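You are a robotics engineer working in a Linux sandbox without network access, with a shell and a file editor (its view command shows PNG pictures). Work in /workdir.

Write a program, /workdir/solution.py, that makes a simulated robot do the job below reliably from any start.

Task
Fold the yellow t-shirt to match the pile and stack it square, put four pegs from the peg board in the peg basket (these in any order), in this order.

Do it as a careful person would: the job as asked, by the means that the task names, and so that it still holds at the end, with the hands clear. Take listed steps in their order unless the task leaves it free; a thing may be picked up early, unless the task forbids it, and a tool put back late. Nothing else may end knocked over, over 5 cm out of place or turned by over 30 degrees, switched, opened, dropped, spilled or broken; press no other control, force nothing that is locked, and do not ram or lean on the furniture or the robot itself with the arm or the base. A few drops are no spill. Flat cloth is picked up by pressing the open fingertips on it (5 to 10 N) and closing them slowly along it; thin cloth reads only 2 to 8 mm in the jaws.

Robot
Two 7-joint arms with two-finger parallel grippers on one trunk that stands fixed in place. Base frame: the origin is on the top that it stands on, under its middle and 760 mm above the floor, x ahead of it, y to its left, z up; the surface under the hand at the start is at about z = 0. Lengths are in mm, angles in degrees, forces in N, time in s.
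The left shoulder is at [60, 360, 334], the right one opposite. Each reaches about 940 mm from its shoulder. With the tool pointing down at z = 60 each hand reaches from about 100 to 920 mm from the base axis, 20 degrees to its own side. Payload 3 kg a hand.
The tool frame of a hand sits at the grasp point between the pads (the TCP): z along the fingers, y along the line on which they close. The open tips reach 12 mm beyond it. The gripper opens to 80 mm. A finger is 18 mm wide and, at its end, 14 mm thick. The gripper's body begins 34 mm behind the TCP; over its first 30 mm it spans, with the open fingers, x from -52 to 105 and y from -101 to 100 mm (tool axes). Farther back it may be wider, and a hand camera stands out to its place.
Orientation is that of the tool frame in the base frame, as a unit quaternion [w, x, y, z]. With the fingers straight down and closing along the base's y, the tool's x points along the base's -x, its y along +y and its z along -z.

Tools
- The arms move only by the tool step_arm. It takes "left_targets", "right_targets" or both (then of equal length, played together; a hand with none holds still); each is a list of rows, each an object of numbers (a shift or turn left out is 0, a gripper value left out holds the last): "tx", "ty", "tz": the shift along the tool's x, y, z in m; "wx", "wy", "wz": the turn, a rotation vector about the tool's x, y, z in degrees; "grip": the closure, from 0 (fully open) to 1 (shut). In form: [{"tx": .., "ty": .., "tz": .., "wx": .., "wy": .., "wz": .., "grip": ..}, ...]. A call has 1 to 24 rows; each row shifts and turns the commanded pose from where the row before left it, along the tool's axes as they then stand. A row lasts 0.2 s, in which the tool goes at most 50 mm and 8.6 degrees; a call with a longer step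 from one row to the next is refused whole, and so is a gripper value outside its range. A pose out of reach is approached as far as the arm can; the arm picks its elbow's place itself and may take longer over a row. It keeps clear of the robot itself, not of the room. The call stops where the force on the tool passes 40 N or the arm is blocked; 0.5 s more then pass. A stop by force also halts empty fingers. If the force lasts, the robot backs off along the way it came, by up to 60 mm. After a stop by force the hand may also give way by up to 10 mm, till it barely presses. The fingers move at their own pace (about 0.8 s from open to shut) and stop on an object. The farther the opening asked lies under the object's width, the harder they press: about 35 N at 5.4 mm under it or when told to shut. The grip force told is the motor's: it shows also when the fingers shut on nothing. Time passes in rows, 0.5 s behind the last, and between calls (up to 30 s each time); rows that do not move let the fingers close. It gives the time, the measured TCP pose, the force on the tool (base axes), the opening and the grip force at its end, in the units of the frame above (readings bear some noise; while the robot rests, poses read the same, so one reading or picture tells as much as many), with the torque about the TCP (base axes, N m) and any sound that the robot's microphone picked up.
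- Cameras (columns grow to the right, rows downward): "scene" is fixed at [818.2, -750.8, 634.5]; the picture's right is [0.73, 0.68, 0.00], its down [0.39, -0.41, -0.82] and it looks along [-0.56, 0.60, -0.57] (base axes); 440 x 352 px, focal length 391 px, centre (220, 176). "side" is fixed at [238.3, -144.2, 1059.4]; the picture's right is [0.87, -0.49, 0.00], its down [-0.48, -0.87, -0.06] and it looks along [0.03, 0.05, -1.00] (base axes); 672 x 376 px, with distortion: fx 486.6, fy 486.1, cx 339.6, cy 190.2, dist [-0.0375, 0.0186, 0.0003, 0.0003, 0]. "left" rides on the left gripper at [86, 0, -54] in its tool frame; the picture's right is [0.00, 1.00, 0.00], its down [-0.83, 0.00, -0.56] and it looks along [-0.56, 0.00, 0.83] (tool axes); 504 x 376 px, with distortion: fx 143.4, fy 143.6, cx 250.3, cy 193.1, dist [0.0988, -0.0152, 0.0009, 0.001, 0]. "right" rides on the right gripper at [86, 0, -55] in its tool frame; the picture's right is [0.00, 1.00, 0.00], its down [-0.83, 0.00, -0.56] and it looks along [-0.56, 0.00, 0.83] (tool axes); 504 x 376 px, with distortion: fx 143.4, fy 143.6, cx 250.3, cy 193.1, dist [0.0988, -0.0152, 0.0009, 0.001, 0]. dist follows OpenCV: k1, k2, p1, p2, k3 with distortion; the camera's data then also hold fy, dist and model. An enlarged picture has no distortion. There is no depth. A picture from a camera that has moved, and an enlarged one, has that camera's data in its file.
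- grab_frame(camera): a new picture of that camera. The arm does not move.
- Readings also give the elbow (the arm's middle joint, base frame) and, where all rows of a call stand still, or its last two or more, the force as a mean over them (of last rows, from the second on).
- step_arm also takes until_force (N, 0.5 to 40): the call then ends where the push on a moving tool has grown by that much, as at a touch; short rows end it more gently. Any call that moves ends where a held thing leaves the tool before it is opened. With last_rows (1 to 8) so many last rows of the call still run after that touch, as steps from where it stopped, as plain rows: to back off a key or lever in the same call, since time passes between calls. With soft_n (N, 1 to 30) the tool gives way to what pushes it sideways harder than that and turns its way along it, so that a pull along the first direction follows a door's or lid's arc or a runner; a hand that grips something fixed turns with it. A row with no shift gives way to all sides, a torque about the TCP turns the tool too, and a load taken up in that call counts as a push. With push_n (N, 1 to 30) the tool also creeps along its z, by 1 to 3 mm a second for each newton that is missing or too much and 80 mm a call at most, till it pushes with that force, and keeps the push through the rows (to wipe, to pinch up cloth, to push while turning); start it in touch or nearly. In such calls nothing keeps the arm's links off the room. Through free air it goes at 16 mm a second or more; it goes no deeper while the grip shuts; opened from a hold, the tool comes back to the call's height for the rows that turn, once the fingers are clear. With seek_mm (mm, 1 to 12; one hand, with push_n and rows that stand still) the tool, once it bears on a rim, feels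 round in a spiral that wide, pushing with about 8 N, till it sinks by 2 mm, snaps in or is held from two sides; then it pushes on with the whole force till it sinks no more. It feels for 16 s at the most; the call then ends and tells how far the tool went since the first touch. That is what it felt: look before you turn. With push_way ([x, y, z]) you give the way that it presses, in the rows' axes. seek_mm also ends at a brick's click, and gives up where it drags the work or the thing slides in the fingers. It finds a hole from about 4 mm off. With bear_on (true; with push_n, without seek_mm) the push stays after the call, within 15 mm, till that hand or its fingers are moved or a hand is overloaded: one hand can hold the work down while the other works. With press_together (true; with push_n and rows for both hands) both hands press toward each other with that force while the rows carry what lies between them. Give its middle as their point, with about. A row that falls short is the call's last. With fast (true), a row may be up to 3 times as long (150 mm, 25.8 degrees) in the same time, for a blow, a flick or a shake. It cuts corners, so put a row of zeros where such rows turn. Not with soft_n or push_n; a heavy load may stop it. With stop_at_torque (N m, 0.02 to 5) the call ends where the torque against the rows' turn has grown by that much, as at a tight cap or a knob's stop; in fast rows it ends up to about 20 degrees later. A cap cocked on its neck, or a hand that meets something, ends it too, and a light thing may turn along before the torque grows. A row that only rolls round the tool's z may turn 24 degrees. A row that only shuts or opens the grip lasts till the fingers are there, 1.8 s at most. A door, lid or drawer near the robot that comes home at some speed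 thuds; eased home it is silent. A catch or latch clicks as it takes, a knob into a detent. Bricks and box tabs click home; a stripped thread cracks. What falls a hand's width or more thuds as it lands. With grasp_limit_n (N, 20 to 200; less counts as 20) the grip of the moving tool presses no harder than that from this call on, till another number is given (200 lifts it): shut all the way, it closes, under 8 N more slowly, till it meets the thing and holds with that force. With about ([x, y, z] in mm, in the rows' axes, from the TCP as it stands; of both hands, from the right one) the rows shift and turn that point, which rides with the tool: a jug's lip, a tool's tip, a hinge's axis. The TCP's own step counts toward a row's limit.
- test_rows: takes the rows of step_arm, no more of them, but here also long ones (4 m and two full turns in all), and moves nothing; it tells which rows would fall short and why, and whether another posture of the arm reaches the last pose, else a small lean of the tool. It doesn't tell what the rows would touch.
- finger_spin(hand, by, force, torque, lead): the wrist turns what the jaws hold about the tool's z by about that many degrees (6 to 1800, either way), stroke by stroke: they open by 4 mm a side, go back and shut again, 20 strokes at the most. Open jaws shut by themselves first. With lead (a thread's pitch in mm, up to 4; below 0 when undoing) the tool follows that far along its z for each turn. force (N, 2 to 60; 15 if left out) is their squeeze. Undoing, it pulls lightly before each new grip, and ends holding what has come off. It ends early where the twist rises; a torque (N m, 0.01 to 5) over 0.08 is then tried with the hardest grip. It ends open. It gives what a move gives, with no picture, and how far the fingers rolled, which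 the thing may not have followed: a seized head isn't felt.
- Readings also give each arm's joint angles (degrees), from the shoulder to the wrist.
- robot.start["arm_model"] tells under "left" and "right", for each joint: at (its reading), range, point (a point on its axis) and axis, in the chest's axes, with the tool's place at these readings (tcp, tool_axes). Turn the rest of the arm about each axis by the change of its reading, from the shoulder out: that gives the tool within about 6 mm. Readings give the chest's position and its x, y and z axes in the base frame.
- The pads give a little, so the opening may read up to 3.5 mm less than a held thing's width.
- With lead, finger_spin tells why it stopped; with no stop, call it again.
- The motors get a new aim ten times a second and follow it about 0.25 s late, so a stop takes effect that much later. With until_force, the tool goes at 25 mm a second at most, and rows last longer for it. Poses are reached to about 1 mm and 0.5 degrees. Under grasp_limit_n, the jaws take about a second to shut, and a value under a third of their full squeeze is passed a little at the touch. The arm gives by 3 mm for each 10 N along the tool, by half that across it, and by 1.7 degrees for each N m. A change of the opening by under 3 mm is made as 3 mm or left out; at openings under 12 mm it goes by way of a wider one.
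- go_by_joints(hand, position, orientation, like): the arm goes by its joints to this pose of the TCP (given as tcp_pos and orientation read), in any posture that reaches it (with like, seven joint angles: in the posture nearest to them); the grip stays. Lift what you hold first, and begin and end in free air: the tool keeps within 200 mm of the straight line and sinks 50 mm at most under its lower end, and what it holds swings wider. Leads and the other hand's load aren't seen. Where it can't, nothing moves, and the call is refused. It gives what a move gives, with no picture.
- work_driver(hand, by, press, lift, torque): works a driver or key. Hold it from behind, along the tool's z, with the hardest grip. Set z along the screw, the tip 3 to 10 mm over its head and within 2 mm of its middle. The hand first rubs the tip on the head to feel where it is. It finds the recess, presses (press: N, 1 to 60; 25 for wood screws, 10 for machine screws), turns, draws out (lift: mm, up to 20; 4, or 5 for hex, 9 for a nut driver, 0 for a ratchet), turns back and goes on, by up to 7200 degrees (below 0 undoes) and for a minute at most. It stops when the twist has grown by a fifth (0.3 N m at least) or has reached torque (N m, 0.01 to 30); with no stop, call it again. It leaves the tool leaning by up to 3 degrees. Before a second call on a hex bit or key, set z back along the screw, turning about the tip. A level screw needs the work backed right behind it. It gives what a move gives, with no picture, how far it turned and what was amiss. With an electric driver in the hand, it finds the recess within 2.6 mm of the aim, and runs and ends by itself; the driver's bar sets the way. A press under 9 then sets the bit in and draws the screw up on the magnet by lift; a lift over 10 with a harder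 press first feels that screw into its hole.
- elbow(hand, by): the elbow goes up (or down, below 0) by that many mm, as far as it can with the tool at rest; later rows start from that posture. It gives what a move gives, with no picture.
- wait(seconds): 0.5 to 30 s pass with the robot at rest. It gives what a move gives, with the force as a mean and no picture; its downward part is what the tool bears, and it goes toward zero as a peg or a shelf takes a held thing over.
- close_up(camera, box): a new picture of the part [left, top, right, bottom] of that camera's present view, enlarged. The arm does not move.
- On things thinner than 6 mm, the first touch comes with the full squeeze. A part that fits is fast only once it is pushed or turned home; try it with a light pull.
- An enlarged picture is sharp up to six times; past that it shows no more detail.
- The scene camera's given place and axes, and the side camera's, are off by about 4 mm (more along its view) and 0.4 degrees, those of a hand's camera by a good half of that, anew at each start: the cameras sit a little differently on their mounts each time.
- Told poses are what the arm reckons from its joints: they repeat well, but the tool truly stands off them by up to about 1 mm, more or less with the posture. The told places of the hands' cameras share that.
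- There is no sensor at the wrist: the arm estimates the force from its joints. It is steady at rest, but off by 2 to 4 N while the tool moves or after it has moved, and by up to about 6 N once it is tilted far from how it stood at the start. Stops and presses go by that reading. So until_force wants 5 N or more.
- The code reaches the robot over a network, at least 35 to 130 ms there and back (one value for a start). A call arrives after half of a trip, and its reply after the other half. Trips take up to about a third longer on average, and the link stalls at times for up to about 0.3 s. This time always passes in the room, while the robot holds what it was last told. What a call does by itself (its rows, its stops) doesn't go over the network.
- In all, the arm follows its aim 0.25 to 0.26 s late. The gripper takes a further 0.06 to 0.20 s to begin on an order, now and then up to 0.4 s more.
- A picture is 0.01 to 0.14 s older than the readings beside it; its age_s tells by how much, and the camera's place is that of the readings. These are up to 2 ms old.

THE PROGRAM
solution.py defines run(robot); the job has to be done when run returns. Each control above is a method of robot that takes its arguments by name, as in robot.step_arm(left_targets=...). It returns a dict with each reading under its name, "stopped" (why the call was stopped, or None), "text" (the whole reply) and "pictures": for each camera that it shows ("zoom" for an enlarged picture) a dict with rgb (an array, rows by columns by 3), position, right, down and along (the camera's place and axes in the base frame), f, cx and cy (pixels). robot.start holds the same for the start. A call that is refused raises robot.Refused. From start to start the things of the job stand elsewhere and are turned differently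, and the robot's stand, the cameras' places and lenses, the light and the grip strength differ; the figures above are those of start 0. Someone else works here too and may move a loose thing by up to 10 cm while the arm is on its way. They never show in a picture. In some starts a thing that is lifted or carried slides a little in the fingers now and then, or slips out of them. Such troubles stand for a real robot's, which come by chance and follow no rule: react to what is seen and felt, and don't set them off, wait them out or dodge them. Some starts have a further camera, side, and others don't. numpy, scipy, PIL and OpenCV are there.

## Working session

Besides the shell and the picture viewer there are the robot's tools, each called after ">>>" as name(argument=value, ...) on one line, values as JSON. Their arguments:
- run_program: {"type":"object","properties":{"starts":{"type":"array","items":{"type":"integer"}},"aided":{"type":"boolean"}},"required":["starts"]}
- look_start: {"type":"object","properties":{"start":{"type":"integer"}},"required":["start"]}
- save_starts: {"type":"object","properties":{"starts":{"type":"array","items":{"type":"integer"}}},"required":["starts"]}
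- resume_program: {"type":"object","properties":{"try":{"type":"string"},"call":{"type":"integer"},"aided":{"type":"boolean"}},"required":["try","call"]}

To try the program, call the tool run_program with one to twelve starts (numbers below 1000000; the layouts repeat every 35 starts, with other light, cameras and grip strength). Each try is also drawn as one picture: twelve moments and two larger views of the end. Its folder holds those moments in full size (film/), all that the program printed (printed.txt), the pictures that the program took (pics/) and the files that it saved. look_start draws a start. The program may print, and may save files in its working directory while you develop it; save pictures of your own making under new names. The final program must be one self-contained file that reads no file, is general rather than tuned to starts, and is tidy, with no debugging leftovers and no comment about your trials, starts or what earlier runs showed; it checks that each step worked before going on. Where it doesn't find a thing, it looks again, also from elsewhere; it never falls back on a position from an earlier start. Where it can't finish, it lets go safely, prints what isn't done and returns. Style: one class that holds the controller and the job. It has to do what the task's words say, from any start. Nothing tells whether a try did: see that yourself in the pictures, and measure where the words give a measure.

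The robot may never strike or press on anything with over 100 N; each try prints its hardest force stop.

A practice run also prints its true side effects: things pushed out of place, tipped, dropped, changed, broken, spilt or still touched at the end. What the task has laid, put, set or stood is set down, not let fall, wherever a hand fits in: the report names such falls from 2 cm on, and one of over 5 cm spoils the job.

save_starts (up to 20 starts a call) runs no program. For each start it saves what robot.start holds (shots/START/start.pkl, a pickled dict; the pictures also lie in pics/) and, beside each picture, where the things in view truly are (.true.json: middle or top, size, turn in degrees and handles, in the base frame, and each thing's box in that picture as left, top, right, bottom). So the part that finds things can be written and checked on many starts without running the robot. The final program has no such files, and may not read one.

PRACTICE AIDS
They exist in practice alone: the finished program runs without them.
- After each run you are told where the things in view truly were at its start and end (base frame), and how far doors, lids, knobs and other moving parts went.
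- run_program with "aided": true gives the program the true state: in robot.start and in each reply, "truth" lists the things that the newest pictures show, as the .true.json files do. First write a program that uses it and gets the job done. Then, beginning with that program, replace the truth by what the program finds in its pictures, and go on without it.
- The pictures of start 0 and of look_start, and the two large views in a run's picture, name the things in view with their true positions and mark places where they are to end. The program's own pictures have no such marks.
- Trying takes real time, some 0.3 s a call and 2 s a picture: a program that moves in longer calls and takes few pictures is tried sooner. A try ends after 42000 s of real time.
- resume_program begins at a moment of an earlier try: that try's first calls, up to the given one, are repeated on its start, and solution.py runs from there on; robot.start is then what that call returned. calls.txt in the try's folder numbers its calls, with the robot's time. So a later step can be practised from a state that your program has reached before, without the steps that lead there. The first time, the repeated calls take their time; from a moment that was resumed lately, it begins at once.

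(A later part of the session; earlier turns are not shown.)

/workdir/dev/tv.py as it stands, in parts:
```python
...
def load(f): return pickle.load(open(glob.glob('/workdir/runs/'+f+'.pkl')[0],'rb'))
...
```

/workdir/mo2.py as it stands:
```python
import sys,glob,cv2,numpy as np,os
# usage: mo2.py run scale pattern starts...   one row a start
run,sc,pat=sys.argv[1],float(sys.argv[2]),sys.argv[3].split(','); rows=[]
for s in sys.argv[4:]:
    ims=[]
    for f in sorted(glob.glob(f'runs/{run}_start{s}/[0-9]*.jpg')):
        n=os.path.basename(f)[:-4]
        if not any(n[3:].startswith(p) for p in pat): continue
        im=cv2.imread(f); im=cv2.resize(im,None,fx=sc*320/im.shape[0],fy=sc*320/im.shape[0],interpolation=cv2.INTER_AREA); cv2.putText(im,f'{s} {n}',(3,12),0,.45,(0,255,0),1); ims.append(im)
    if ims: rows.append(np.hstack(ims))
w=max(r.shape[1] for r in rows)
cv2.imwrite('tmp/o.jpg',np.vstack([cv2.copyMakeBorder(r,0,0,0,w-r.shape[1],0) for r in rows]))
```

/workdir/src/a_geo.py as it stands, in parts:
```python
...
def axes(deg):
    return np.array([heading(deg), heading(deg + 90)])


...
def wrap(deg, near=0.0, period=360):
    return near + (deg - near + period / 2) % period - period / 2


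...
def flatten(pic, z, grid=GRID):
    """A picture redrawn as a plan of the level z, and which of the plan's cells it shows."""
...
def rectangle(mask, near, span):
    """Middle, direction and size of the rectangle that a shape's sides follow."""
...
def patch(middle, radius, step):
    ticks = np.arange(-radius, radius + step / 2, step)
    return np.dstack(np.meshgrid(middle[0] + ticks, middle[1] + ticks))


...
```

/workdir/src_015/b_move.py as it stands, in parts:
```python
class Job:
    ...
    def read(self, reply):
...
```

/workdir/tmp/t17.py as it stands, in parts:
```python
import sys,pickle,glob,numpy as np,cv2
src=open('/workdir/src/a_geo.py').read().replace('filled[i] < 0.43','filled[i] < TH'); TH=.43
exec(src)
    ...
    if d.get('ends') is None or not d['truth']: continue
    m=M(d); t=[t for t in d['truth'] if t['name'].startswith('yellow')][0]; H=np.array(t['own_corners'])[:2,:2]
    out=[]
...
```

>>> run_program(starts=[1,3,15,18,24,25,28,30,32,34,9,26], aided=true)

```text
start 1: the program ran to its end; ended at 161 s after 75 calls; force stops 0; side effects: none; picture: runs/016_start1/film.png
truly, at the start (base frame, mm): yellow t-shirt middle [368.0, -72.0, 30.0], its own corners (two of the hem, then the upper outer ends) [[439.0, -65.0, 2.0], [384.0, -71.0, 1.0], [332.0, 29.0, 1.0], [428.0, -148.0, 1.0]], the middle of its top edge [281.0, -46.0, 4.0], 20% lying open; peg middle [328.0, -394.0, 18.0], turned 97.0 degrees; peg basket top [540.0, -424.0, 5.0], turned 80.0 degrees; peg middle [374.0, -390.0, 18.0], turned 92.0 degrees; peg middle [419.0, -386.0, 18.0], turned 99.0 degrees; peg middle [282.0, -398.0, 18.0], turned 90.0 degrees; peg board middle [351.0, -392.0, 5.0], turned 95.0 degrees; peg basket middle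 [540.0, -424.0, 25.0], turned 80.0 degrees
truly, at the end (base frame, mm): yellow t-shirt middle [402.0, 305.0, 65.0], its own corners (two of the hem, then the upper outer ends) [[381.0, 214.0, 60.0], [346.0, 361.0, 56.0], [334.0, 311.0, 60.0], [389.0, 269.0, 62.0]], the middle of its top edge [270.0, 299.0, 35.0], 31% lying open; peg middle [328.0, -394.0, 18.0], turned 97.0 degrees; peg basket top [540.0, -424.0, 5.0], turned 80.0 degrees; peg middle [374.0, -390.0, 18.0], turned 92.0 degrees; peg middle [419.0, -386.0, 18.0], turned 99.0 degrees; peg middle [282.0, -398.0, 18.0], turned 90.0 degrees; folded blue t-shirt middle [394.0, 300.0, 41.0], turned 105.0 degrees; folded white t-shirt middle [390.0, 300.0, 20.0], turned 104.0 degrees; peg board middle [351.0, -392.0, 5.0], turned 95.0 degrees; linen board middle [393.0, 303.0, 5.0], turned 104.0 degrees; peg basket middle [540.0, -424.0, 25.0], turned 80.0 degrees; wooden tea box lid middle [250.0, 614.0, 71.0], turned to -0.0 degrees (shut 0.0, open 105.0); wooden tea box middle [250.0, 615.0, 34.0], turned 0.0 degrees
truly, parts that move: wooden tea box lid turns from 0 (shut) to 105 (open) degrees: -0 at the start, -0 to -0 on the way, -0 at the end

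start 3: the program ran to its end; ended at 345 s after 168 calls; force stops 0; side effects: none; picture: runs/016_start3/film.png
truly, at the start (base frame, mm): yellow t-shirt middle [368.0, -72.0, 30.0], its own corners (two of the hem, then the upper outer ends) [[439.0, -65.0, 2.0], [384.0, -71.0, 1.0], [332.0, 29.0, 1.0], [428.0, -148.0, 1.0]], the middle of its top edge [281.0, -46.0, 4.0], 20% lying open; peg middle [359.0, -342.0, 18.0], turned 99.0 degrees; peg basket top [537.0, -384.0, 5.0], turned 81.0 degrees; peg middle [314.0, -352.0, 18.0], turned 104.0 degrees; peg middle [404.0, -333.0, 18.0], turned 106.0 degrees; peg middle [272.0, -408.0, 18.0], turned -99.0 degrees; peg basket middle [537.0, -384.0, 25.0], turned 81.0 degrees; peg board middle [337.0, -347.0, 5.0], turned 102.0 degrees
truly, at the end (base frame, mm): yellow t-shirt middle [415.0, 331.0, 66.0], its own corners (two of the hem, then the upper outer ends) [[369.0, 223.0, 3.0], [385.0, 375.0, 56.0], [363.0, 406.0, 53.0], [358.0, 292.0, 53.0]], the middle of its top edge [292.0, 359.0, 40.0], 31% lying open; peg middle [548.0, -389.0, 13.0], turned 83.0 degrees; peg basket top [534.0, -383.0, 5.0], turned 81.0 degrees; peg middle [508.0, -383.0, 13.0], turned 82.0 degrees; peg middle [537.0, -365.0, 29.0], turned 170.0 degrees; peg middle [522.0, -403.0, 29.0], turned -10.0 degrees; folded blue t-shirt middle [413.0, 332.0, 41.0], turned 79.0 degrees; folded white t-shirt middle [413.0, 343.0, 20.0], turned 78.0 degrees; linen board middle [413.0, 335.0, 5.0], turned 78.0 degrees; peg board middle [337.0, -347.0, 5.0], turned 102.0 degrees; peg basket middle [534.0, -383.0, 25.0], turned 81.0 degrees; wooden tea box lid middle [250.0, 614.0, 71.0], turned to -0.0 degrees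 (shut 0.0, open 105.0); wooden tea box middle [250.0, 615.0, 34.0], turned 0.0 degrees
truly, parts that move: wooden tea box lid turns from 0 (shut) to 105 (open) degrees: -0 at the start, -0 to -0 on the way, -0 at the end
pegs 4

start 15: the program ran to its end; ended at 177 s after 79 calls; force stops 0; side effects: none; picture: runs/016_start15/film.png
truly, at the start (base frame, mm): yellow t-shirt middle [368.0, -22.0, 30.0], its own corners (two of the hem, then the upper outer ends) [[439.0, -15.0, 2.0], [384.0, -21.0, 1.0], [332.0, 79.0, 1.0], [428.0, -98.0, 1.0]], the middle of its top edge [281.0, 4.0, 4.0], 20% lying open; peg middle [381.0, -391.0, 18.0], turned 0.0 degrees; peg basket top [533.0, -360.0, 5.0], turned 89.0 degrees; peg middle [278.0, -372.0, 18.0], turned -99.0 degrees; peg middle [366.0, -325.0, 18.0], turned 87.0 degrees; peg middle [320.0, -324.0, 18.0], turned 92.0 degrees; peg basket middle [533.0, -360.0, 25.0], turned 89.0 degrees; peg board middle [343.0, -325.0, 5.0], turned 90.0 degrees
truly, at the end (base frame, mm): yellow t-shirt middle [490.0, 319.0, 62.0], its own corners (two of the hem, then the upper outer ends) [[411.0, 275.0, 55.0], [440.0, 376.0, 54.0], [437.0, 418.0, 54.0], [461.0, 296.0, 59.0]], the middle of its top edge [360.0, 331.0, 53.0], 28% lying open; peg middle [381.0, -391.0, 18.0], turned 0.0 degrees; peg basket top [533.0, -360.0, 5.0], turned 89.0 degrees; peg middle [278.0, -372.0, 18.0], turned -99.0 degrees; peg middle [366.0, -325.0, 18.0], turned 87.0 degrees; peg middle [320.0, -324.0, 18.0], turned 92.0 degrees; folded blue t-shirt middle [426.0, 332.0, 41.0], turned 73.0 degrees; folded white t-shirt middle [427.0, 338.0, 20.0], turned 71.0 degrees; linen board middle [426.0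, 335.0, 5.0], turned 72.0 degrees; peg board middle [343.0, -325.0, 5.0], turned 90.0 degrees; peg basket middle [533.0, -360.0, 25.0], turned 89.0 degrees; wooden tea box lid middle [250.0, 664.0, 71.0], turned to -0.0 degrees (shut 0.0, open 105.0); wooden tea box middle [250.0, 665.0, 34.0], turned 0.0 degrees
truly, parts that move: wooden tea box lid turns from 0 (shut) to 105 (open) degrees: -0 at the start, -0 to -0 on the way, -0 at the end

start 18: the program ran to its end; ended at 345 s after 158 calls; force stops 0; side effects: none; picture: runs/016_start18/film.png
truly, at the start (base frame, mm): yellow t-shirt middle [368.0, -72.0, 30.0], its own corners (two of the hem, then the upper outer ends) [[439.0, -65.0, 2.0], [384.0, -71.0, 1.0], [332.0, 29.0, 1.0], [428.0, -148.0, 1.0]], the middle of its top edge [281.0, -46.0, 4.0], 20% lying open; peg middle [318.0, -367.0, 18.0], turned 85.0 degrees; peg basket top [536.0, -387.0, 5.0], turned 89.0 degrees; peg middle [247.0, -355.0, 17.0], turned -119.0 degrees; peg middle [409.0, -377.0, 18.0], turned 87.0 degrees; peg middle [364.0, -372.0, 18.0], turned 80.0 degrees; peg basket middle [536.0, -387.0, 25.0], turned 89.0 degrees; peg board middle [341.0, -369.0, 5.0], turned 83.0 degrees
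truly, at the end (base frame, mm): yellow t-shirt middle [388.0, 325.0, 64.0], its own corners (two of the hem, then the upper outer ends) [[416.0, 196.0, 2.0], [404.0, 398.0, 61.0], [338.0, 401.0, 53.0], [332.0, 307.0, 53.0]], the middle of its top edge [260.0, 366.0, 25.0], 35% lying open; peg middle [557.0, -389.0, 13.0], turned 89.0 degrees; peg basket top [537.0, -387.0, 5.0], turned 89.0 degrees; peg middle [517.0, -390.0, 13.0], turned 90.0 degrees; peg middle [531.0, -367.0, 29.0], turned 2.0 degrees; peg middle [538.0, -409.0, 29.0], turned 180.0 degrees; folded blue t-shirt middle [387.0, 327.0, 41.0], turned 76.0 degrees; folded white t-shirt middle [387.0, 335.0, 20.0], turned 75.0 degrees; linen board middle [387.0, 329.0, 5.0], turned 76.0 degrees; peg board middle [341.0, -369.0, 5.0], turned 83.0 degrees; peg basket middle [537.0, -387.0, 25.0], turned 89.0 degrees; wooden tea box lid middle [250.0, 614.0, 71.0], turned to -0.0 degrees (shut 0.0, open 105.0); wooden tea box middle [250.0, 615.0, 34.0], turned 0.0 degrees
truly, parts that move: wooden tea box lid turns from 0 (shut) to 105 (open) degrees: -0 at the start, -0 to -0 on the way, -0 at the end
pegs 4

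start 24: the program ran to its end; ended at 158 s after 75 calls; force stops 0; side effects: none; picture: runs/016_start24/film.png
truly, at the start (base frame, mm): yellow t-shirt middle [318.0, -22.0, 30.0], its own corners (two of the hem, then the upper outer ends) [[389.0, -15.0, 2.0], [334.0, -21.0, 1.0], [282.0, 79.0, 1.0], [378.0, -98.0, 1.0]], the middle of its top edge [231.0, 4.0, 4.0], 20% lying open; peg middle [218.0, -322.0, 18.0], turned -72.0 degrees; peg basket top [489.0, -353.0, 5.0], turned 83.0 degrees; peg middle [370.0, -338.0, 18.0], turned 98.0 degrees; peg middle [278.0, -344.0, 18.0], turned 96.0 degrees; peg middle [324.0, -341.0, 18.0], turned 91.0 degrees; peg basket middle [489.0, -353.0, 25.0], turned 83.0 degrees; peg board middle [301.0, -343.0, 5.0], turned 94.0 degrees
truly, at the end (base frame, mm): yellow t-shirt middle [372.0, 346.0, 68.0], its own corners (two of the hem, then the upper outer ends) [[349.0, 290.0, 61.0], [300.0, 361.0, 60.0], [258.0, 359.0, 55.0], [407.0, 284.0, 73.0]], the middle of its top edge [276.0, 264.0, 36.0], 29% lying open; peg middle [218.0, -322.0, 18.0], turned -72.0 degrees; peg basket top [489.0, -353.0, 5.0], turned 83.0 degrees; peg middle [370.0, -338.0, 18.0], turned 98.0 degrees; peg middle [278.0, -344.0, 18.0], turned 96.0 degrees; peg middle [324.0, -341.0, 18.0], turned 91.0 degrees; folded blue t-shirt middle [369.0, 343.0, 41.0], turned 121.0 degrees; folded white t-shirt middle [366.0, 350.0, 20.0], turned 120.0 degrees; linen board middle [367.0, 345.0, 5.0], turned 120.0 degrees; peg basket middle [489.0, -353.0, 25.0], turned 83.0 degrees; peg board middle [301.0, -343.0, 5.0], turned 94.0 degrees; wooden tea box lid middle [200.0, 664.0, 71.0], turned to -0.0 degrees (shut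 0.0, open 105.0)
truly, parts that move: wooden tea box lid turns from 0 (shut) to 105 (open) degrees: -0 at the start, -0 to -0 on the way, -0 at the end

start 25: the program ran to its end; ended at 385 s after 184 calls; force stops 0; side effects: none; picture: runs/016_start25/film.png
truly, at the start (base frame, mm): yellow t-shirt middle [368.0, -72.0, 30.0], its own corners (two of the hem, then the upper outer ends) [[439.0, -65.0, 2.0], [384.0, -71.0, 1.0], [332.0, 29.0, 1.0], [428.0, -148.0, 1.0]], the middle of its top edge [281.0, -46.0, 4.0], 20% lying open; peg middle [244.0, -369.0, 18.0], turned 145.0 degrees; peg basket top [538.0, -414.0, 5.0], turned 102.0 degrees; peg middle [402.0, -351.0, 18.0], turned 99.0 degrees; peg middle [356.0, -354.0, 18.0], turned 92.0 degrees; peg middle [311.0, -358.0, 18.0], turned 97.0 degrees; peg basket middle [538.0, -414.0, 25.0], turned 102.0 degrees; peg board middle [334.0, -356.0, 5.0], turned 95.0 degrees; folded blue t-shirt middle [390.0, 309.0, 41.0], turned 96.0 degrees
truly, at the end (base frame, mm): yellow t-shirt middle [418.0, 307.0, 69.0], its own corners (two of the hem, then the upper outer ends) [[379.0, 252.0, 56.0], [377.0, 351.0, 54.0], [360.0, 369.0, 54.0], [414.0, 272.0, 79.0]], the middle of its top edge [283.0, 276.0, 53.0], 29% lying open; peg middle [559.0, -414.0, 13.0], turned 102.0 degrees; peg basket top [540.0, -415.0, 5.0], turned 102.0 degrees; peg middle [520.0, -421.0, 13.0], turned 102.0 degrees; peg middle [533.0, -394.0, 29.0], turned 12.0 degrees; peg middle [545.0, -433.0, 29.0], turned 12.0 degrees; folded blue t-shirt middle [390.0, 309.0, 41.0], turned 96.0 degrees; folded white t-shirt middle [386.0, 309.0, 20.0], turned 95.0 degrees; peg board middle [334.0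, -356.0, 5.0], turned 95.0 degrees; linen board middle [390.0, 312.0, 5.0], turned 96.0 degrees; peg basket middle [540.0, -415.0, 25.0], turned 102.0 degrees; wooden tea box lid middle [250.0, 614.0, 71.0], turned to -0.0 degrees (shut 0.0, open 105.0); wooden tea box middle [250.0, 615.0, 34.0], turned 0.0 degrees
truly, parts that move: wooden tea box lid turns from 0 (shut) to 105 (open) degrees: -0 at the start, -0 to -0 on the way, -0 at the end
pegs 4

start 28: the program ran to its end; ended at 345 s after 164 calls; force stops 0; side effects: none; picture: runs/016_start28/film.png
truly, at the start (base frame, mm): yellow t-shirt middle [386.0, -47.0, 30.0], its own corners (two of the hem, then the upper outer ends) [[315.0, -55.0, 2.0], [370.0, -49.0, 1.0], [422.0, -149.0, 1.0], [326.0, 28.0, 1.0]], the middle of its top edge [473.0, -74.0, 4.0], 20% lying open; peg middle [405.0, -428.0, 18.0], turned 78.0 degrees; peg basket top [538.0, -405.0, 5.0], turned 94.0 degrees; peg middle [316.0, -403.0, 18.0], turned 76.0 degrees; peg middle [272.0, -390.0, 18.0], turned 69.0 degrees; peg middle [361.0, -416.0, 18.0], turned 71.0 degrees; peg basket middle [538.0, -405.0, 25.0], turned 94.0 degrees; peg board middle [338.0, -409.0, 5.0], turned 74.0 degrees
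truly, at the end (base frame, mm): yellow t-shirt middle [406.0, 276.0, 65.0], its own corners (two of the hem, then the upper outer ends) [[363.0, 227.0, 53.0], [407.0, 362.0, 59.0], [344.0, 325.0, 53.0], [364.0, 262.0, 53.0]], the middle of its top edge [267.0, 285.0, 38.0], 32% lying open; peg middle [555.0, -408.0, 13.0], turned 94.0 degrees; peg basket top [538.0, -406.0, 5.0], turned 94.0 degrees; peg middle [514.0, -409.0, 13.0], turned 93.0 degrees; peg middle [532.0, -387.0, 29.0], turned 1.0 degrees; peg middle [537.0, -427.0, 29.0], turned 2.0 degrees; folded blue t-shirt middle [392.0, 283.0, 41.0], turned 77.0 degrees; peg board middle [338.0, -409.0, 5.0], turned 74.0 degrees; folded white t-shirt middle [393.0, 292.0, 20.0], turned 76.0 degrees; peg basket middle [538.0, -406.0, 25.0], turned 94.0 degrees; linen board middle [392.0, 286.0, 5.0], turned 76.0 degrees; wooden tea box lid middle [250.0, 614.0, 71.0], turned to -0.0 degrees (shut 0.0, open 105.0); wooden tea box middle [250.0, 615.0, 34.0], turned 0.0 degrees
truly, parts that move: wooden tea box lid turns from 0 (shut) to 105 (open) degrees: -0 at the start, -0 to -0 on the way, -0 at the end
pegs 4

start 30: the program ran to its end; ended at 170 s after 80 calls; force stops 0; side effects: none; picture: runs/016_start30/film.png
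truly, at the start (base frame, mm): yellow t-shirt middle [368.0, -72.0, 30.0], its own corners (two of the hem, then the upper outer ends) [[439.0, -65.0, 2.0], [384.0, -71.0, 1.0], [332.0, 29.0, 1.0], [428.0, -148.0, 1.0]], the middle of its top edge [281.0, -46.0, 4.0], 20% lying open; peg middle [316.0, -354.0, 18.0], turned 106.0 degrees; peg basket top [537.0, -424.0, 5.0], turned 93.0 degrees; peg middle [361.0, -342.0, 18.0], turned 101.0 degrees; peg middle [406.0, -331.0, 18.0], turned 108.0 degrees; peg middle [272.0, -365.0, 18.0], turned 99.0 degrees; peg basket middle [537.0, -424.0, 25.0], turned 93.0 degrees; peg board middle [339.0, -348.0, 5.0], turned 104.0 degrees; folded blue t-shirt middle [428.0, 273.0, 41.0], turned 120.0 degrees; folded white t-shirt middle [425.0, 280.0, 20.0], turned 119.0 degrees; linen board middle [427.0, 275.0, 5.0], turned 119.0 degrees
truly, at the end (base frame, mm): yellow t-shirt middle [438.0, 277.0, 67.0], its own corners (two of the hem, then the upper outer ends) [[424.0, 192.0, 61.0], [367.0, 300.0, 54.0], [356.0, 310.0, 56.0], [415.0, 221.0, 53.0]], the middle of its top edge [325.0, 210.0, 50.0], 29% lying open; peg middle [316.0, -354.0, 18.0], turned 106.0 degrees; peg basket top [537.0, -424.0, 5.0], turned 93.0 degrees; peg middle [361.0, -342.0, 18.0], turned 101.0 degrees; peg middle [406.0, -331.0, 18.0], turned 108.0 degrees; peg middle [272.0, -365.0, 18.0], turned 99.0 degrees; folded blue t-shirt middle [428.0, 273.0, 41.0], turned 120.0 degrees; folded white t-shirt middle [425.0, 280.0, 20.0], turned 119.0 degrees; peg board middle [339.0, -348.0, 5.0], turned 104.0 degrees; peg basket middle [537.0, -424.0, 25.0], turned 93.0 degrees; linen board middle [427.0, 275.0, 5.0], turned 119.0 degrees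; wooden tea box lid middle [250.0, 614.0, 71.0], turned to -0.0 degrees (shut 0.0, open 105.0); wooden tea box middle [250.0, 615.0, 34.0], turned 0.0 degrees
truly, parts that move: wooden tea box lid turns from 0 (shut) to 105 (open) degrees: -0 at the start, -0 to -0 on the way, -0 at the end

start 32: the program ran to its end; ended at 187 s after 86 calls; force stops 0; side effects: none; picture: runs/016_start32/film.png
truly, at the start (base frame, mm): yellow t-shirt middle [368.0, 28.0, 30.0], its own corners (two of the hem, then the upper outer ends) [[439.0, 35.0, 2.0], [384.0, 29.0, 1.0], [332.0, 129.0, 1.0], [428.0, -48.0, 1.0]], the middle of its top edge [281.0, 54.0, 4.0], 20% lying open; peg middle [365.0, -242.0, 18.0], turned 89.0 degrees; peg basket top [542.0, -270.0, 5.0], turned 100.0 degrees; peg middle [273.0, -245.0, 18.0], turned 87.0 degrees; peg middle [424.0, -209.0, 18.0], turned 113.0 degrees; peg middle [319.0, -244.0, 18.0], turned 94.0 degrees; peg basket middle [542.0, -270.0, 25.0], turned 100.0 degrees; peg board middle [342.0, -243.0, 5.0], turned 92.0 degrees
truly, at the end (base frame, mm): yellow t-shirt middle [439.0, 46.0, 32.0], its own corners (two of the hem, then the upper outer ends) [[389.0, -40.0, 2.0], [421.0, 111.0, 1.0], [388.0, 89.0, 3.0], [395.0, -8.0, 1.0]], the middle of its top edge [335.0, 89.0, 13.0], 20% lying open; peg middle [365.0, -242.0, 18.0], turned 89.0 degrees; peg basket top [542.0, -270.0, 5.0], turned 100.0 degrees; peg middle [273.0, -245.0, 18.0], turned 87.0 degrees; peg middle [424.0, -209.0, 18.0], turned 113.0 degrees; peg middle [319.0, -244.0, 18.0], turned 94.0 degrees; folded blue t-shirt middle [382.0, 387.0, 41.0], turned 79.0 degrees; folded white t-shirt middle [382.0,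 397.0, 20.0], turned 77.0 degrees; linen board middle [383.0, 389.0, 5.0], turned 78.0 degrees; peg board middle [342.0, -243.0, 5.0], turned 92.0 degrees; peg basket middle [542.0, -270.0, 25.0], turned 100.0 degrees; wooden tea box lid middle [250.0, 714.0, 71.0], turned to -0.0 degrees (shut 0.0, open 105.0)
truly, parts that move: wooden tea box lid turns from 0 (shut) to 105 (open) degrees: -0 at the start, -0 to -0 on the way, -0 at the end

start 34: the program ran to its end; ended at 179 s after 86 calls; force stops 0; side effects: none; picture: runs/016_start34/film.png
truly, at the start (base frame, mm): yellow t-shirt middle [368.0, -22.0, 30.0], its own corners (two of the hem, then the upper outer ends) [[439.0, -15.0, 2.0], [384.0, -21.0, 1.0], [332.0, 79.0, 1.0], [428.0, -98.0, 1.0]], the middle of its top edge [281.0, 4.0, 4.0], 20% lying open; peg middle [315.0, -349.0, 18.0], turned 78.0 degrees; peg basket top [535.0, -333.0, 5.0], turned 84.0 degrees; peg middle [359.0, -360.0, 18.0], turned 73.0 degrees; peg middle [404.0, -371.0, 18.0], turned 80.0 degrees; peg middle [287.0, -425.0, 8.0], turned 163.0 degrees; peg board middle [337.0, -354.0, 5.0], turned 76.0 degrees; peg basket middle [535.0, -333.0, 25.0], turned 84.0 degrees
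truly, at the end (base frame, mm): yellow t-shirt middle [406.0, 393.0, 68.0], its own corners (two of the hem, then the upper outer ends) [[343.0, 278.0, 39.0], [334.0, 430.0, 57.0], [386.0, 442.0, 73.0], [392.0, 353.0, 56.0]], the middle of its top edge [280.0, 388.0, 53.0], 29% lying open; peg middle [315.0, -349.0, 18.0], turned 78.0 degrees; peg basket top [535.0, -333.0, 5.0], turned 84.0 degrees; peg middle [359.0, -360.0, 18.0], turned 73.0 degrees; peg middle [404.0, -371.0, 18.0], turned 80.0 degrees; peg middle [287.0, -425.0, 8.0], turned 163.0 degrees; folded blue t-shirt middle [367.0, 389.0, 41.0], turned 91.0 degrees; folded white t-shirt middle [364.0, 394.0, 20.0], turned 90.0 degrees; linen board middle [366.0, 392.0, 5.0], turned 91.0 degrees; peg board middle [337.0, -354.0, 5.0], turned 76.0 degrees; peg basket middle [535.0, -333.0, 25.0], turned 84.0 degrees; wooden tea box lid middle [250.0, 664.0, 71.0], turned to -0.0 degrees (shut 0.0, open 105.0); wooden tea box middle [250.0, 665.0, 34.0], turned 0.0 degrees
truly, parts that move: wooden tea box lid turns from 0 (shut) to 105 (open) degrees: -0 at the start, -0 to -0 on the way, -0 at the end

start 9: the program ran to its end; ended at 321 s after 163 calls; force stops 0; side effects: none; picture: runs/016_start9/film.png
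truly, at the start (base frame, mm): yellow t-shirt middle [328.0, 24.0, 30.0], its own corners (two of the hem, then the upper outer ends) [[312.0, -13.0, 1.0], [309.0, 39.0, 1.0], [308.0, 137.0, 1.0], [387.0, -16.0, 1.0]], the middle of its top edge [314.0, 43.0, 46.0], 20% lying open; peg middle [356.0, -240.0, 18.0], turned 102.0 degrees; peg basket top [491.0, -280.0, 5.0], turned 97.0 degrees; peg middle [311.0, -247.0, 18.0], turned 95.0 degrees; peg middle [254.0, -325.0, 18.0], turned -172.0 degrees; peg middle [265.0, -253.0, 18.0], turned 100.0 degrees; peg basket middle [491.0, -280.0, 25.0], turned 97.0 degrees; peg board middle [288.0, -250.0, 5.0], turned 98.0 degrees
truly, at the end (base frame, mm): yellow t-shirt middle [381.0, 65.0, 4.0], its own corners (two of the hem, then the upper outer ends) [[165.0, -102.0, 6.0], [155.0, 203.0, 2.0], [472.0, 298.0, 9.0], [490.0, -163.0, 7.0]], the middle of its top edge [570.0, 78.0, 2.0], 94% lying open; peg middle [507.0, -281.0, 13.0], turned 98.0 degrees; peg basket top [490.0, -280.0, 5.0], turned 97.0 degrees; peg middle [466.0, -282.0, 13.0], turned 99.0 degrees; peg middle [483.0, -256.0, 29.0], turned 8.0 degrees; peg middle [489.0, -299.0, 29.0], turned -172.0 degrees; folded blue t-shirt middle [320.0, 387.0, 41.0], turned 73.0 degrees; folded white t-shirt middle [321.0, 393.0, 20.0], turned 72.0 degrees; linen board middle [321.0, 390.0, 5.0], turned 72.0 degrees; peg basket middle [490.0, -280.0, 25.0], turned 97.0 degrees; peg board middle [288.0, -250.0, 5.0], turned 98.0 degrees
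pegs 4

start 26: the program ran to its end; ended at 302 s after 123 calls; force stops 0; side effects: none; picture: runs/016_start26/film.png
truly, at the start (base frame, mm): yellow t-shirt middle [376.0, 56.0, 30.0], its own corners (two of the hem, then the upper outer ends) [[392.0, 93.0, 1.0], [395.0, 41.0, 1.0], [396.0, -57.0, 1.0], [317.0, 96.0, 1.0]], the middle of its top edge [390.0, 37.0, 46.0], 20% lying open; peg middle [322.0, -297.0, 18.0], turned 96.0 degrees; peg basket top [549.0, -271.0, 5.0], turned 87.0 degrees; peg middle [368.0, -294.0, 18.0], turned 91.0 degrees; peg middle [276.0, -300.0, 18.0], turned 89.0 degrees; peg middle [429.0, -259.0, 18.0], turned 108.0 degrees; peg basket middle [549.0, -271.0, 25.0], turned 87.0 degrees; peg board middle [345.0, -296.0, 5.0], turned 94.0 degrees
truly, at the end (base frame, mm): yellow t-shirt middle [401.0, 391.0, 64.0], its own corners (two of the hem, then the upper outer ends) [[339.0, 316.0, 56.0], [413.0, 504.0, 60.0], [354.0, 468.0, 54.0], [359.0, 334.0, 62.0]], the middle of its top edge [280.0, 443.0, 30.0], 34% lying open; peg middle [322.0, -297.0, 18.0], turned 96.0 degrees; peg basket top [546.0, -277.0, 5.0], turned 87.0 degrees; peg middle [368.0, -294.0, 18.0], turned 91.0 degrees; peg middle [276.0, -300.0, 18.0], turned 89.0 degrees; peg middle [429.0, -259.0, 18.0], turned 108.0 degrees; folded blue t-shirt middle [395.0, 399.0, 41.0], turned 66.0 degrees; folded white t-shirt middle [398.0, 399.0, 20.0], turned 64.0 degrees; linen board middle [396.0, 401.0, 5.0], turned 65.0 degrees; peg board middle [345.0, -296.0, 5.0], turned 94.0 degrees; peg basket middle [546.0, -277.0, 25.0], turned 87.0 degrees; wooden tea box lid middle [250.0, 714.0, 71.0], turned to -0.0 degrees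 (shut 0.0, open 105.0)
truly, parts that move: wooden tea box lid turns from 0 (shut) to 105 (open) degrees: -0 at the start, -0 to -0 on the way, -0 at the end
```

```bash
cd /workdir; for s in 1 3 15 18 24 25 28 30 32 34 9 26; do echo == $s; grep -E "variant|shape \[|stack \[|TROUBLE|MISSED|lean |pinch \{'push.* R " runs/016_start$s/log.txt | grep -vE "pinch" | cut -c1-170;  grep -A3 "'length'.*\|spots" runs/016_start$s/log.txt | grep -oE "sides.*"; grep -E "lift_packet" runs/016_start$s/log.txt | grep -oE "w[0-9.]+ g[0-9]+" | tr '\n' ' '; echo; done; python3 mo2.py 016 0.7 strip,packet,stack,oblique 1 3 15 18 24 25; cp tmp/o.jpg tmp/o1.jpg; python3 mo2.py 016 0.7 strip,packet,stack,oblique 28 30 32 34 26; python3 -c "
import cv2,numpy as np
a,b=cv2.imread('tmp/o1.jpg'),cv2.imread('tmp/o.jpg'); h=max(len(a),len(b)); p=lambda x:cv2.copyMakeBorder(x,0,h-len(x),0,0,0)
cv2.imwrite('tmp/o.jpg',np.hstack([p(a),p(b)]))"
```

```text
== 1
    variant 1 {'once': True, 'attempts': 1, 'looks': 7, 'size': 50, 'out': 45, 'back': True}
    shape [382.6, -47.5] -7.7 [423.7, 179.4] out 8.5
    shape [467.5, -55.1] -7.2 [218.5, 177.8] out 5.3
    lean 10 0.0 low 32.0 hang 222.5
    keep 11_stack [[381.0, 214.0, 60.0], [346.0, 361.0, 56.0], [334.0, 311.0, 60.0], [389.0, 269.0, 62.0]] [270.0, 299.0, 35.0] 0.31 101.0
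    stack [-5.8, 5.6] -0.5 [221.5, 188.0] edges 8.5 out 13.1 red 2892.0 [21.3, 6.7]
    TROUBLE the cloth has slipped main>take_back>check_hold
sides [63.9, -68.1] ends [-211.4, -215.2] far 225.4 length 438.6
sides [70.7, -73.3] ends [-104.7, -109.2] far 119.5 length 226.5
w6.5 g23 w6.5 g24 
== 3
    variant 3 {'pd': 16, 'pg': 44, 'land': 16, 'once': True, 'attempts': 1, 'looks': 7, 'size': 50, 'out': 45, 'back': False}
    shape [390.5, -1.6] -8.0 [427.6, 177.3] out 5.6
    shape [476.1, -11.7] -7.0 [223.9, 178.7] out 6.8
    lean 0 0.0 low 32.0 hang 228.4
    keep 11_stack [[369.0, 223.0, 3.0], [385.0, 375.0, 56.0], [363.0, 406.0, 53.0], [358.0, 292.0, 53.0]] [292.0, 359.0, 40.0] 0.31 91.0
    stack [-8.5, -3.7] 3.0 [234.1, 179.1] edges 18.1 out 12.2 red 3188.0 [21.5, 3.4]
    TROUBLE the peg is not in the jaws basket_pegs>take_peg
sides [66.6, -65.4] ends [-211.8, -218.1] far 224.4 length 439.4
sides [73.1, -70.9] ends [-109.2, -110.9] far 122.4 length 232.4
w6.0 g24 w6.2 g7 
== 15
    variant 15 {'pd': 24, 'pg': 64, 'loose': 34, 'draw': 14, 'once': True, 'attempts': 1, 'looks': 7, 'size': 50, 'out': 45, 'back': True}
    shape [400.2, -13.8] -2.2 [425.8, 182.8] out 9.9
    shape [490.6, -21.1] -2.2 [219.2, 178.2] out 8.6
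    lean 0 0.0 low 32.0 hang 225.9
    keep 11_stack [[411.0, 275.0, 55.0], [440.0, 376.0, 54.0], [437.0, 418.0, 54.0], [461.0, 296.0, 59.0]] [360.0, 331.0, 53.0] 0.28 93.0
    stack [41.3, 0.6] 8.0 [213.7, 172.4] edges 59.5 out 14.9 red 2664.0 [42.9, -12.3]
    TROUBLE the cloth has slipped main>take_back>check_hold
sides [65.4, -66.6] ends [-208.8, -217.9] far 225.6 length 438.9
sides [71.0, -73.0] ends [-105.5, -108.0] far 123.1 length 229.9
w7.2 g21 w8.5 g20 
== 18
    variant 18 {'low': 42, 'once': True, 'attempts': 1, 'looks': 7, 'size': 50, 'out': 45, 'back': False}
    shape [391.4, -32.1] -9.2 [414.8, 199.4] out 3.6
    shape [468.1, -43.9] -8.2 [239.4, 199.2] out 4.2
    lean 0 0.0 low 42.0 hang 241.7
    keep 11_stack [[416.0, 196.0, 2.0], [404.0, 398.0, 61.0], [338.0, 401.0, 53.0], [332.0, 307.0, 53.0]] [260.0, 366.0, 25.0] 0.35 102.0
    stack [-6.9, -0.1] 0.0 [244.0, 191.2] edges 16.9 out 13.2 red 3172.0 [-3.6, 10.6]
sides [61.3, -70.7] ends [-210.6, -216.1] far 215.8 length 429.1
sides [70.3, -73.7] ends [-113.3, -121.3] far 128.4 length 245.7
w4.9 g21 w6.6 g17 
== 24
    variant 24 {'pd': 16, 'pg': 44, 'once': True, 'attempts': 1, 'looks': 7, 'size': 50, 'out': 45, 'back': True}
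    shape [361.3, -12.4] -1.56 [423.5, 172.6] out 5.7
    shape [443.9, -15.9] -3.1 [221.7, 169.6] out 4.7
    lean 45 8.0 low 32.0 hang 224.5
    keep 11_stack [[349.0, 290.0, 61.0], [300.0, 361.0, 60.0], [258.0, 359.0, 55.0], [407.0, 284.0, 73.0]] [276.0, 264.0, 36.0] 0.29 95.0
    stack [-6.1, -2.3] 1.5 [225.6, 169.1] edges 12.7 out 13.9 red 2948.0 [28.1, -7.0]
    TROUBLE the cloth has slipped main>take_back>check_hold
sides [66.1, -65.9] ends [-209.4, -215.6] far 222.4 length 434.9
sides [70.2, -73.8] ends [-109.9, -110.3] far 118.4 length 228.5
w4.2 g30 w6.9 g30 
== 25
    variant 25 {'pd': 24, 'pg': 64, 'land': 16, 'once': True, 'attempts': 1, 'looks': 7, 'size': 50, 'out': 45, 'back': False}
    shape [392.1, -49.2] -5.6 [426.6, 188.7] out 7.0
    shape [472.6, -61.6] -6.1 [228.3, 182.6] out 5.6
    lean 5 0.0 low 32.0 hang 233.0
    keep 11_stack [[379.0, 252.0, 56.0], [377.0, 351.0, 54.0], [360.0, 369.0, 54.0], [414.0, 272.0, 79.0]] [283.0, 276.0, 53.0] 0.29 99.0
    stack [9.0, -8.4] 4.5 [234.5, 176.5] edges 21.7 out 9.4 red 2520.0 [26.2, -3.9]
    TROUBLE a hand cannot get to its place basket_pegs>take_peg>clear>travel
    TROUBLE the peg is not in the jaws basket_pegs>take_peg
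sides [65.5, -66.5] ends [-211.4, -216.4] far 225.4 length 439.3
sides [72.6, -71.4] ends [-115.4, -110.2] far 124.2 length 237.0
w5.8 g31 w7.4 g29 
== 28
    variant 28 {'loose': 34, 'draw': 14, 'once': True, 'attempts': 1, 'looks': 7, 'size': 50, 'out': 45, 'back': False}
    shape [388.2, -45.7] -7.9 [431.9, 183.5] out 6.1
    shape [472.1, -60.7] -8.9 [233.4, 182.0] out 7.4
    lean 0 0.0 low 32.0 hang 236.2
    keep 12_stack [[363.0, 227.0, 53.0], [407.0, 362.0, 59.0], [344.0, 325.0, 53.0], [364.0, 262.0, 53.0]] [267.0, 285.0, 38.0] 0.32 97.0
    stack [-3.5, -1.4] 2.0 [236.1, 187.6] edges 12.8 out 15.6 red 3096.0 [29.8, -17.4]
sides [63.2, -68.8] ends [-219.7, -217.4] far 224.1 length 442.6
sides [70.6, -73.4] ends [-118.3, -112.1] far 125.0 length 240.2
w6.0 g29 w7.6 g13 
== 30
    variant 30 {'pd': 16, 'pg': 44, 'low': 42, 'once': True, 'attempts': 1, 'looks': 7, 'size': 50, 'out': 45, 'back': True}
    shape [392.5, -68.7] -5.3 [426.0, 175.4] out 8.4
    shape [479.6, -76.0] -5.8 [212.8, 173.8] out 6.8
    lean 0 0.0 low 42.0 hang 218.6
    keep 11_stack [[424.0, 192.0, 61.0], [367.0, 300.0, 54.0], [356.0, 310.0, 56.0], [415.0, 221.0, 53.0]] [325.0, 210.0, 50.0] 0.29 96.0
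    stack [-2.3, -2.7] 3.0 [224.7, 177.4] edges 12.0 out 8.5 red 3164.0 [28.7, 1.8]
    TROUBLE the cloth has slipped main>take_back>check_hold
sides [64.6, -67.4] ends [-209.9, -215.0] far 226.4 length 438.9
sides [70.8, -73.2] ends [-103.7, -105.2] far 118.2 length 222.6
w5.5 g42 w6.2 g25 
== 32
    variant 32 {'pd': 24, 'pg': 64, 'once': True, 'attempts': 1, 'looks': 7, 'size': 50, 'out': 45, 'back': True}
    MISSED ['right']
    shape [411.8, 46.0] 2.0 [426.3, 176.0] out 7.0
    shape [502.6, 48.9] 0.54 [233.5, 176.5] out 5.0
    lean 5 0.0 low 32.0 hang 234.6
    keep 11_stack [[370.0, 313.0, 57.0], [379.0, 424.0, 53.0], [353.0, 456.0, 55.0], [351.0, 374.0, 52.0]] [275.0, 436.0, 48.0] 0.3 103.0
    stack [9.7, 7.6] -6.5 [246.4, 168.7] edges 29.8 out 12.8 red 2984.0 [28.8, 3.4]
sides [62.6, -69.4] ends [-211.8, -214.5] far 221.4 length 434.6
sides [71.0, -73.0] ends [-116.0, -115.3] far 123.0 length 238.6
w7.8 g13 w7.3 g14 
== 34
    variant 34 {'land': 16, 'once': True, 'attempts': 1, 'looks': 7, 'size': 50, 'out': 45, 'back': True}
    MISSED ['right']
    MISSED ['right']
    shape [395.5, 33.9] 0.79 [425.1, 186.7] out 10.8
    shape [486.1, 31.9] -0.21 [209.1, 187.0] out 7.2
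    lean 5 3.0 low 32.0 hang 215.8
    keep 12_stack [[343.0, 278.0, 39.0], [334.0, 430.0, 57.0], [386.0, 442.0, 73.0], [392.0, 353.0, 56.0]] [280.0, 388.0, 53.0] 0.28 103.0
    stack [22.1, 1.2] 1.0 [215.1, 186.0] edges 28.2 out 12.1 red 2432.0 [28.4, 1.3]
    TROUBLE the cloth has slipped main>take_back>check_hold
sides [66.6, -65.4] ends [-206.6, -218.4] far 228.3 length 440.8
sides [71.9, -72.1] ends [-102.3, -103.8] far 116.7 length 219.8
w7.2 g24 w7.6 g28 
== 9
    variant 9 {'once': True, 'attempts': 1, 'looks': 7, 'size': 50, 'out': 45, 'back': False}
    TROUBLE stopped in row 17 (right hand): the held thing left the tool; the commanded pose is now the measured one open_out>shake>spread>stretch>go>play
    TROUBLE a side does not stay folded in fold_shirt>fold_side

== 26
    variant 26 {'loose': 34, 'draw': 14, 'once': True, 'attempts': 1, 'looks': 7, 'size': 50, 'out': 45, 'back': False}
    MISSED ['right']
    shape [402.8, 21.9] -7.1 [420.4, 190.6] out 8.0
    shape [479.5, 10.7] -8.6 [226.0, 191.2] out 4.7
    lean 10 0.0 low 32.0 hang 229.7
    keep 16_stack [[339.0, 316.0, 56.0], [413.0, 504.0, 60.0], [354.0, 468.0, 54.0], [359.0, 334.0, 62.0]] [280.0, 443.0, 30.0] 0.34 90.0
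    stack [-2.9, -0.2] -0.5 [225.8, 201.0] edges 9.7 out 15.5 red 3228.0 [18.4, 6.2]
sides [60.5, -71.5] ends [-208.4, -212.2] far 219.7 length 430.0
sides [71.4, -72.6] ends [-113.0, -110.6] far 121.9 length 233.7
w5.1 g20 w7.2 g20 
```

View /workdir/tmp/o.jpg

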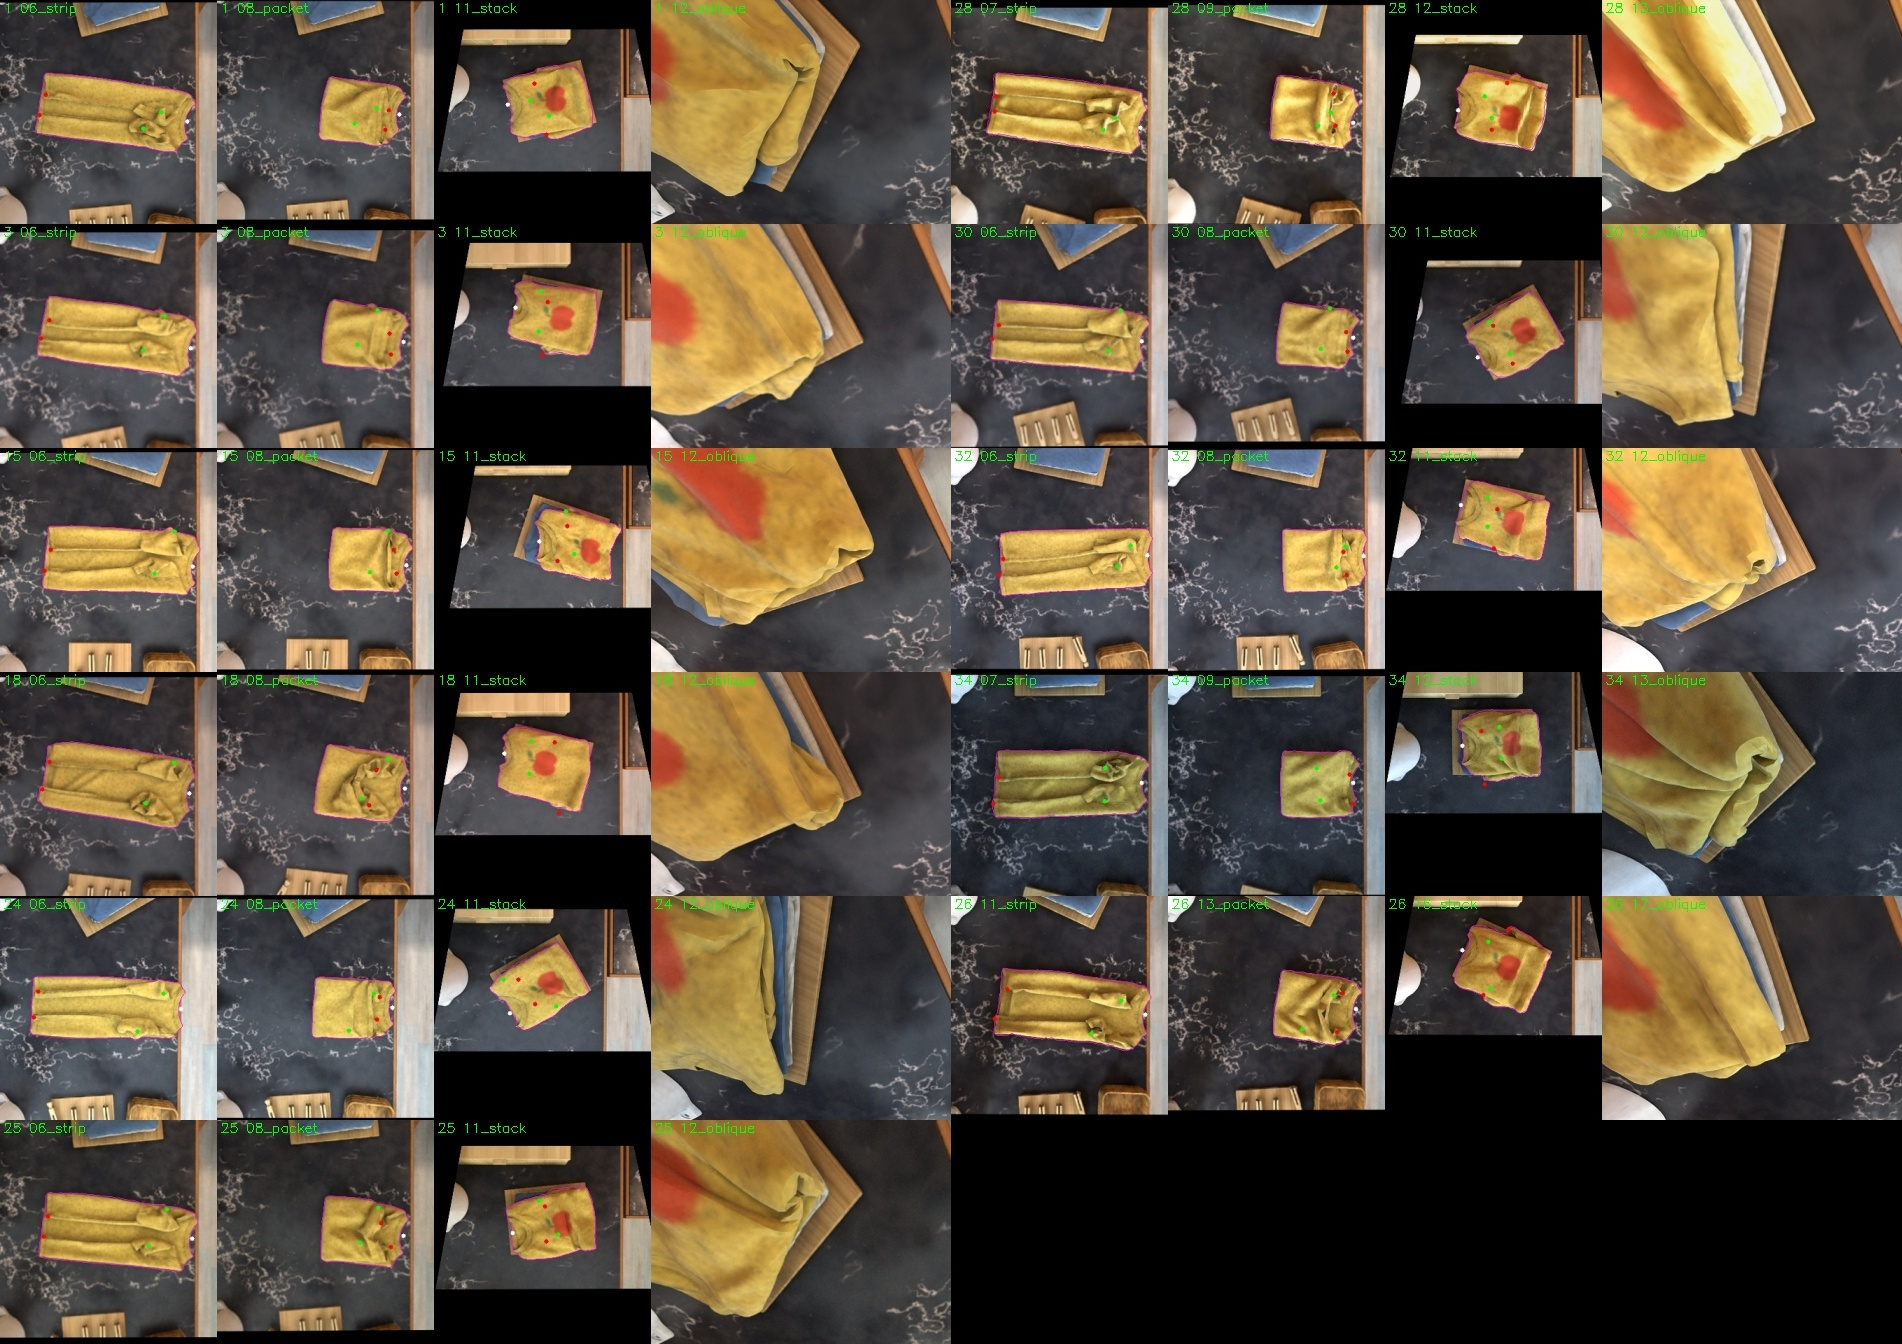

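```bash
cd /workdir; cat > tmp/st.py <<'E'
# stack plans in the pile's own frame, with the true pile outline
import sys,glob,pickle,numpy as np,cv2
exec(open('/workdir/src/a_geo.py').read())
run=sys.argv[1]; ims=[]; S=float(sys.argv[2])
for s in sys.argv[3:]:
  for f in sorted(glob.glob(f'runs/{run}_start{s}/*_stack.pkl')):
    d=pickle.load(open(f,'rb')); T={t['name'][:11]:t for t in d['truth'] or []}
    b=T.get('folded blue'); c,w=(np.array(b['centre'][:2]),wrap(b['yaw']-90,0,180)) if b else d['pile']
    g=c+patch((0,0),160,1/S)@axes(w); im=np.ascontiguousarray(flatten(d['pic'],66,g)[0].astype(np.uint8)[:,:,::-1])
    px=lambda p:tuple(int(x) for x in (np.array(p)+160)*S)
    cv2.rectangle(im,px((-114.5,-94.5)),px((114.5,94.5)),(255,255,255),1)
    y=T.get('yellow t-sh')
    if y:
        F=lambda p:(np.array(p[:2])-c)@axes(w).T
        for p,k in zip(y['own_corners']+[y['neck']],[(0,0,255),(0,0,255),(0,255,0),(0,255,0),(255,255,255)]): cv2.circle(im,px(F(p)),3,k,-1)
        cv2.polylines(im,[np.array([px(F(p)) for p in y['corners']])],True,(255,0,255),1)
        print(s,'hem',[[*F(p).round().astype(int).tolist(),int(p[2])] for p in y['own_corners'][:2]],'neck',F(y['neck']).round(),y['neck'][2],'corners',[[*F(p).round().astype(int).tolist(),int(p[2])] for p in y['corners']],'top',y['top_z'])
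    im=np.ascontiguousarray(im[::-1]); cv2.putText(im,s+' '+f[-12:-10],(4,16),0,.55,(0,255,0),1); ims.append(im)
while len(ims)%4: ims.append(np.zeros_like(ims[0]))
cv2.imwrite('tmp/o.jpg',np.vstack([np.hstack(ims[i:i+4]) for i in range(0,len(ims),4)]))
E
python3 tmp/st.py 016 1.15 1 3 15 18 24 25 28 30 32 34 26
```

```text
1 hem [[-35, -80, 60], [-31, 71, 56]] neck [-120.   31.] 35.0 corners [[-113, 99, 35], [-136, -53, 51], [96, -95, 59], [98, 75, 66]] top 101.0
3 hem [[-22, -115, 3], [-36, 37, 56]] neck [-124.    3.] 40.0 corners [[-136, -70, 49], [102, -89, 57], [87, 93, 77], [-139, 71, 41]] top 91.0
15 hem [[2, -59, 55], [1, 46, 54]] neck [-63. -20.] 53.0 corners [[-60, -75, 57], [164, -72, 57], [156, 80, 56], [-79, 66, 59]] top 93.0
18 hem [[60, -120, 2], [-1, 73, 61]] neck [-133.    7.] 25.0 corners [[-133, -95, 30], [123, -94, 57], [106, 93, 68], [-141, 80, 26]] top 102.0
24 hem [[-44, -35, 61], [-50, 51, 60]] neck [-120.  -20.] 36.0 corners [[-136, 70, 54], [-118, -87, 54], [103, -79, 88], [99, 81, 72]] top 95.0
25 hem [[-17, -56, 56], [-9, 43, 54]] neck [-110.  -22.] 53.0 corners [[-119, 45, 69], [-90, -99, 52], [117, -86, 64], [108, 88, 85]] top 99.0
28 hem [[-16, -61, 53], [-3, 80, 59]] neck [-122.  -26.] 38.0 corners [[-112, -102, 39], [107, -94, 77], [108, 84, 64], [-125, 73, 50]] top 97.0
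30 hem [[-44, -68, 61], [-39, 54, 54]] neck [-121.   -3.] 50.0 corners [[-130, 66, 46], [-98, -91, 50], [104, -89, 81], [107, 77, 60]] top 96.0
32 hem [[2, -75, 57], [-10, 36, 53]] neck [-114.   28.] 48.0 corners [[-100, -68, 57], [121, -78, 90], [127, 82, 77], [-103, 97, 48]] top 103.0
34 hem [[-26, -111, 39], [-32, 42, 57]] neck [-87.   1.] 53.0 corners [[-97, 67, 56], [-65, -87, 57], [121, -89, 82], [114, 90, 96]] top 103.0
26 hem [[-17, -99, 56], [-26, 103, 60]] neck [-123.   -7.] 30.0 corners [[-115, -99, 43], [113, -97, 57], [114, 84, 68], [-131, 71, 34]] top 90.0
```

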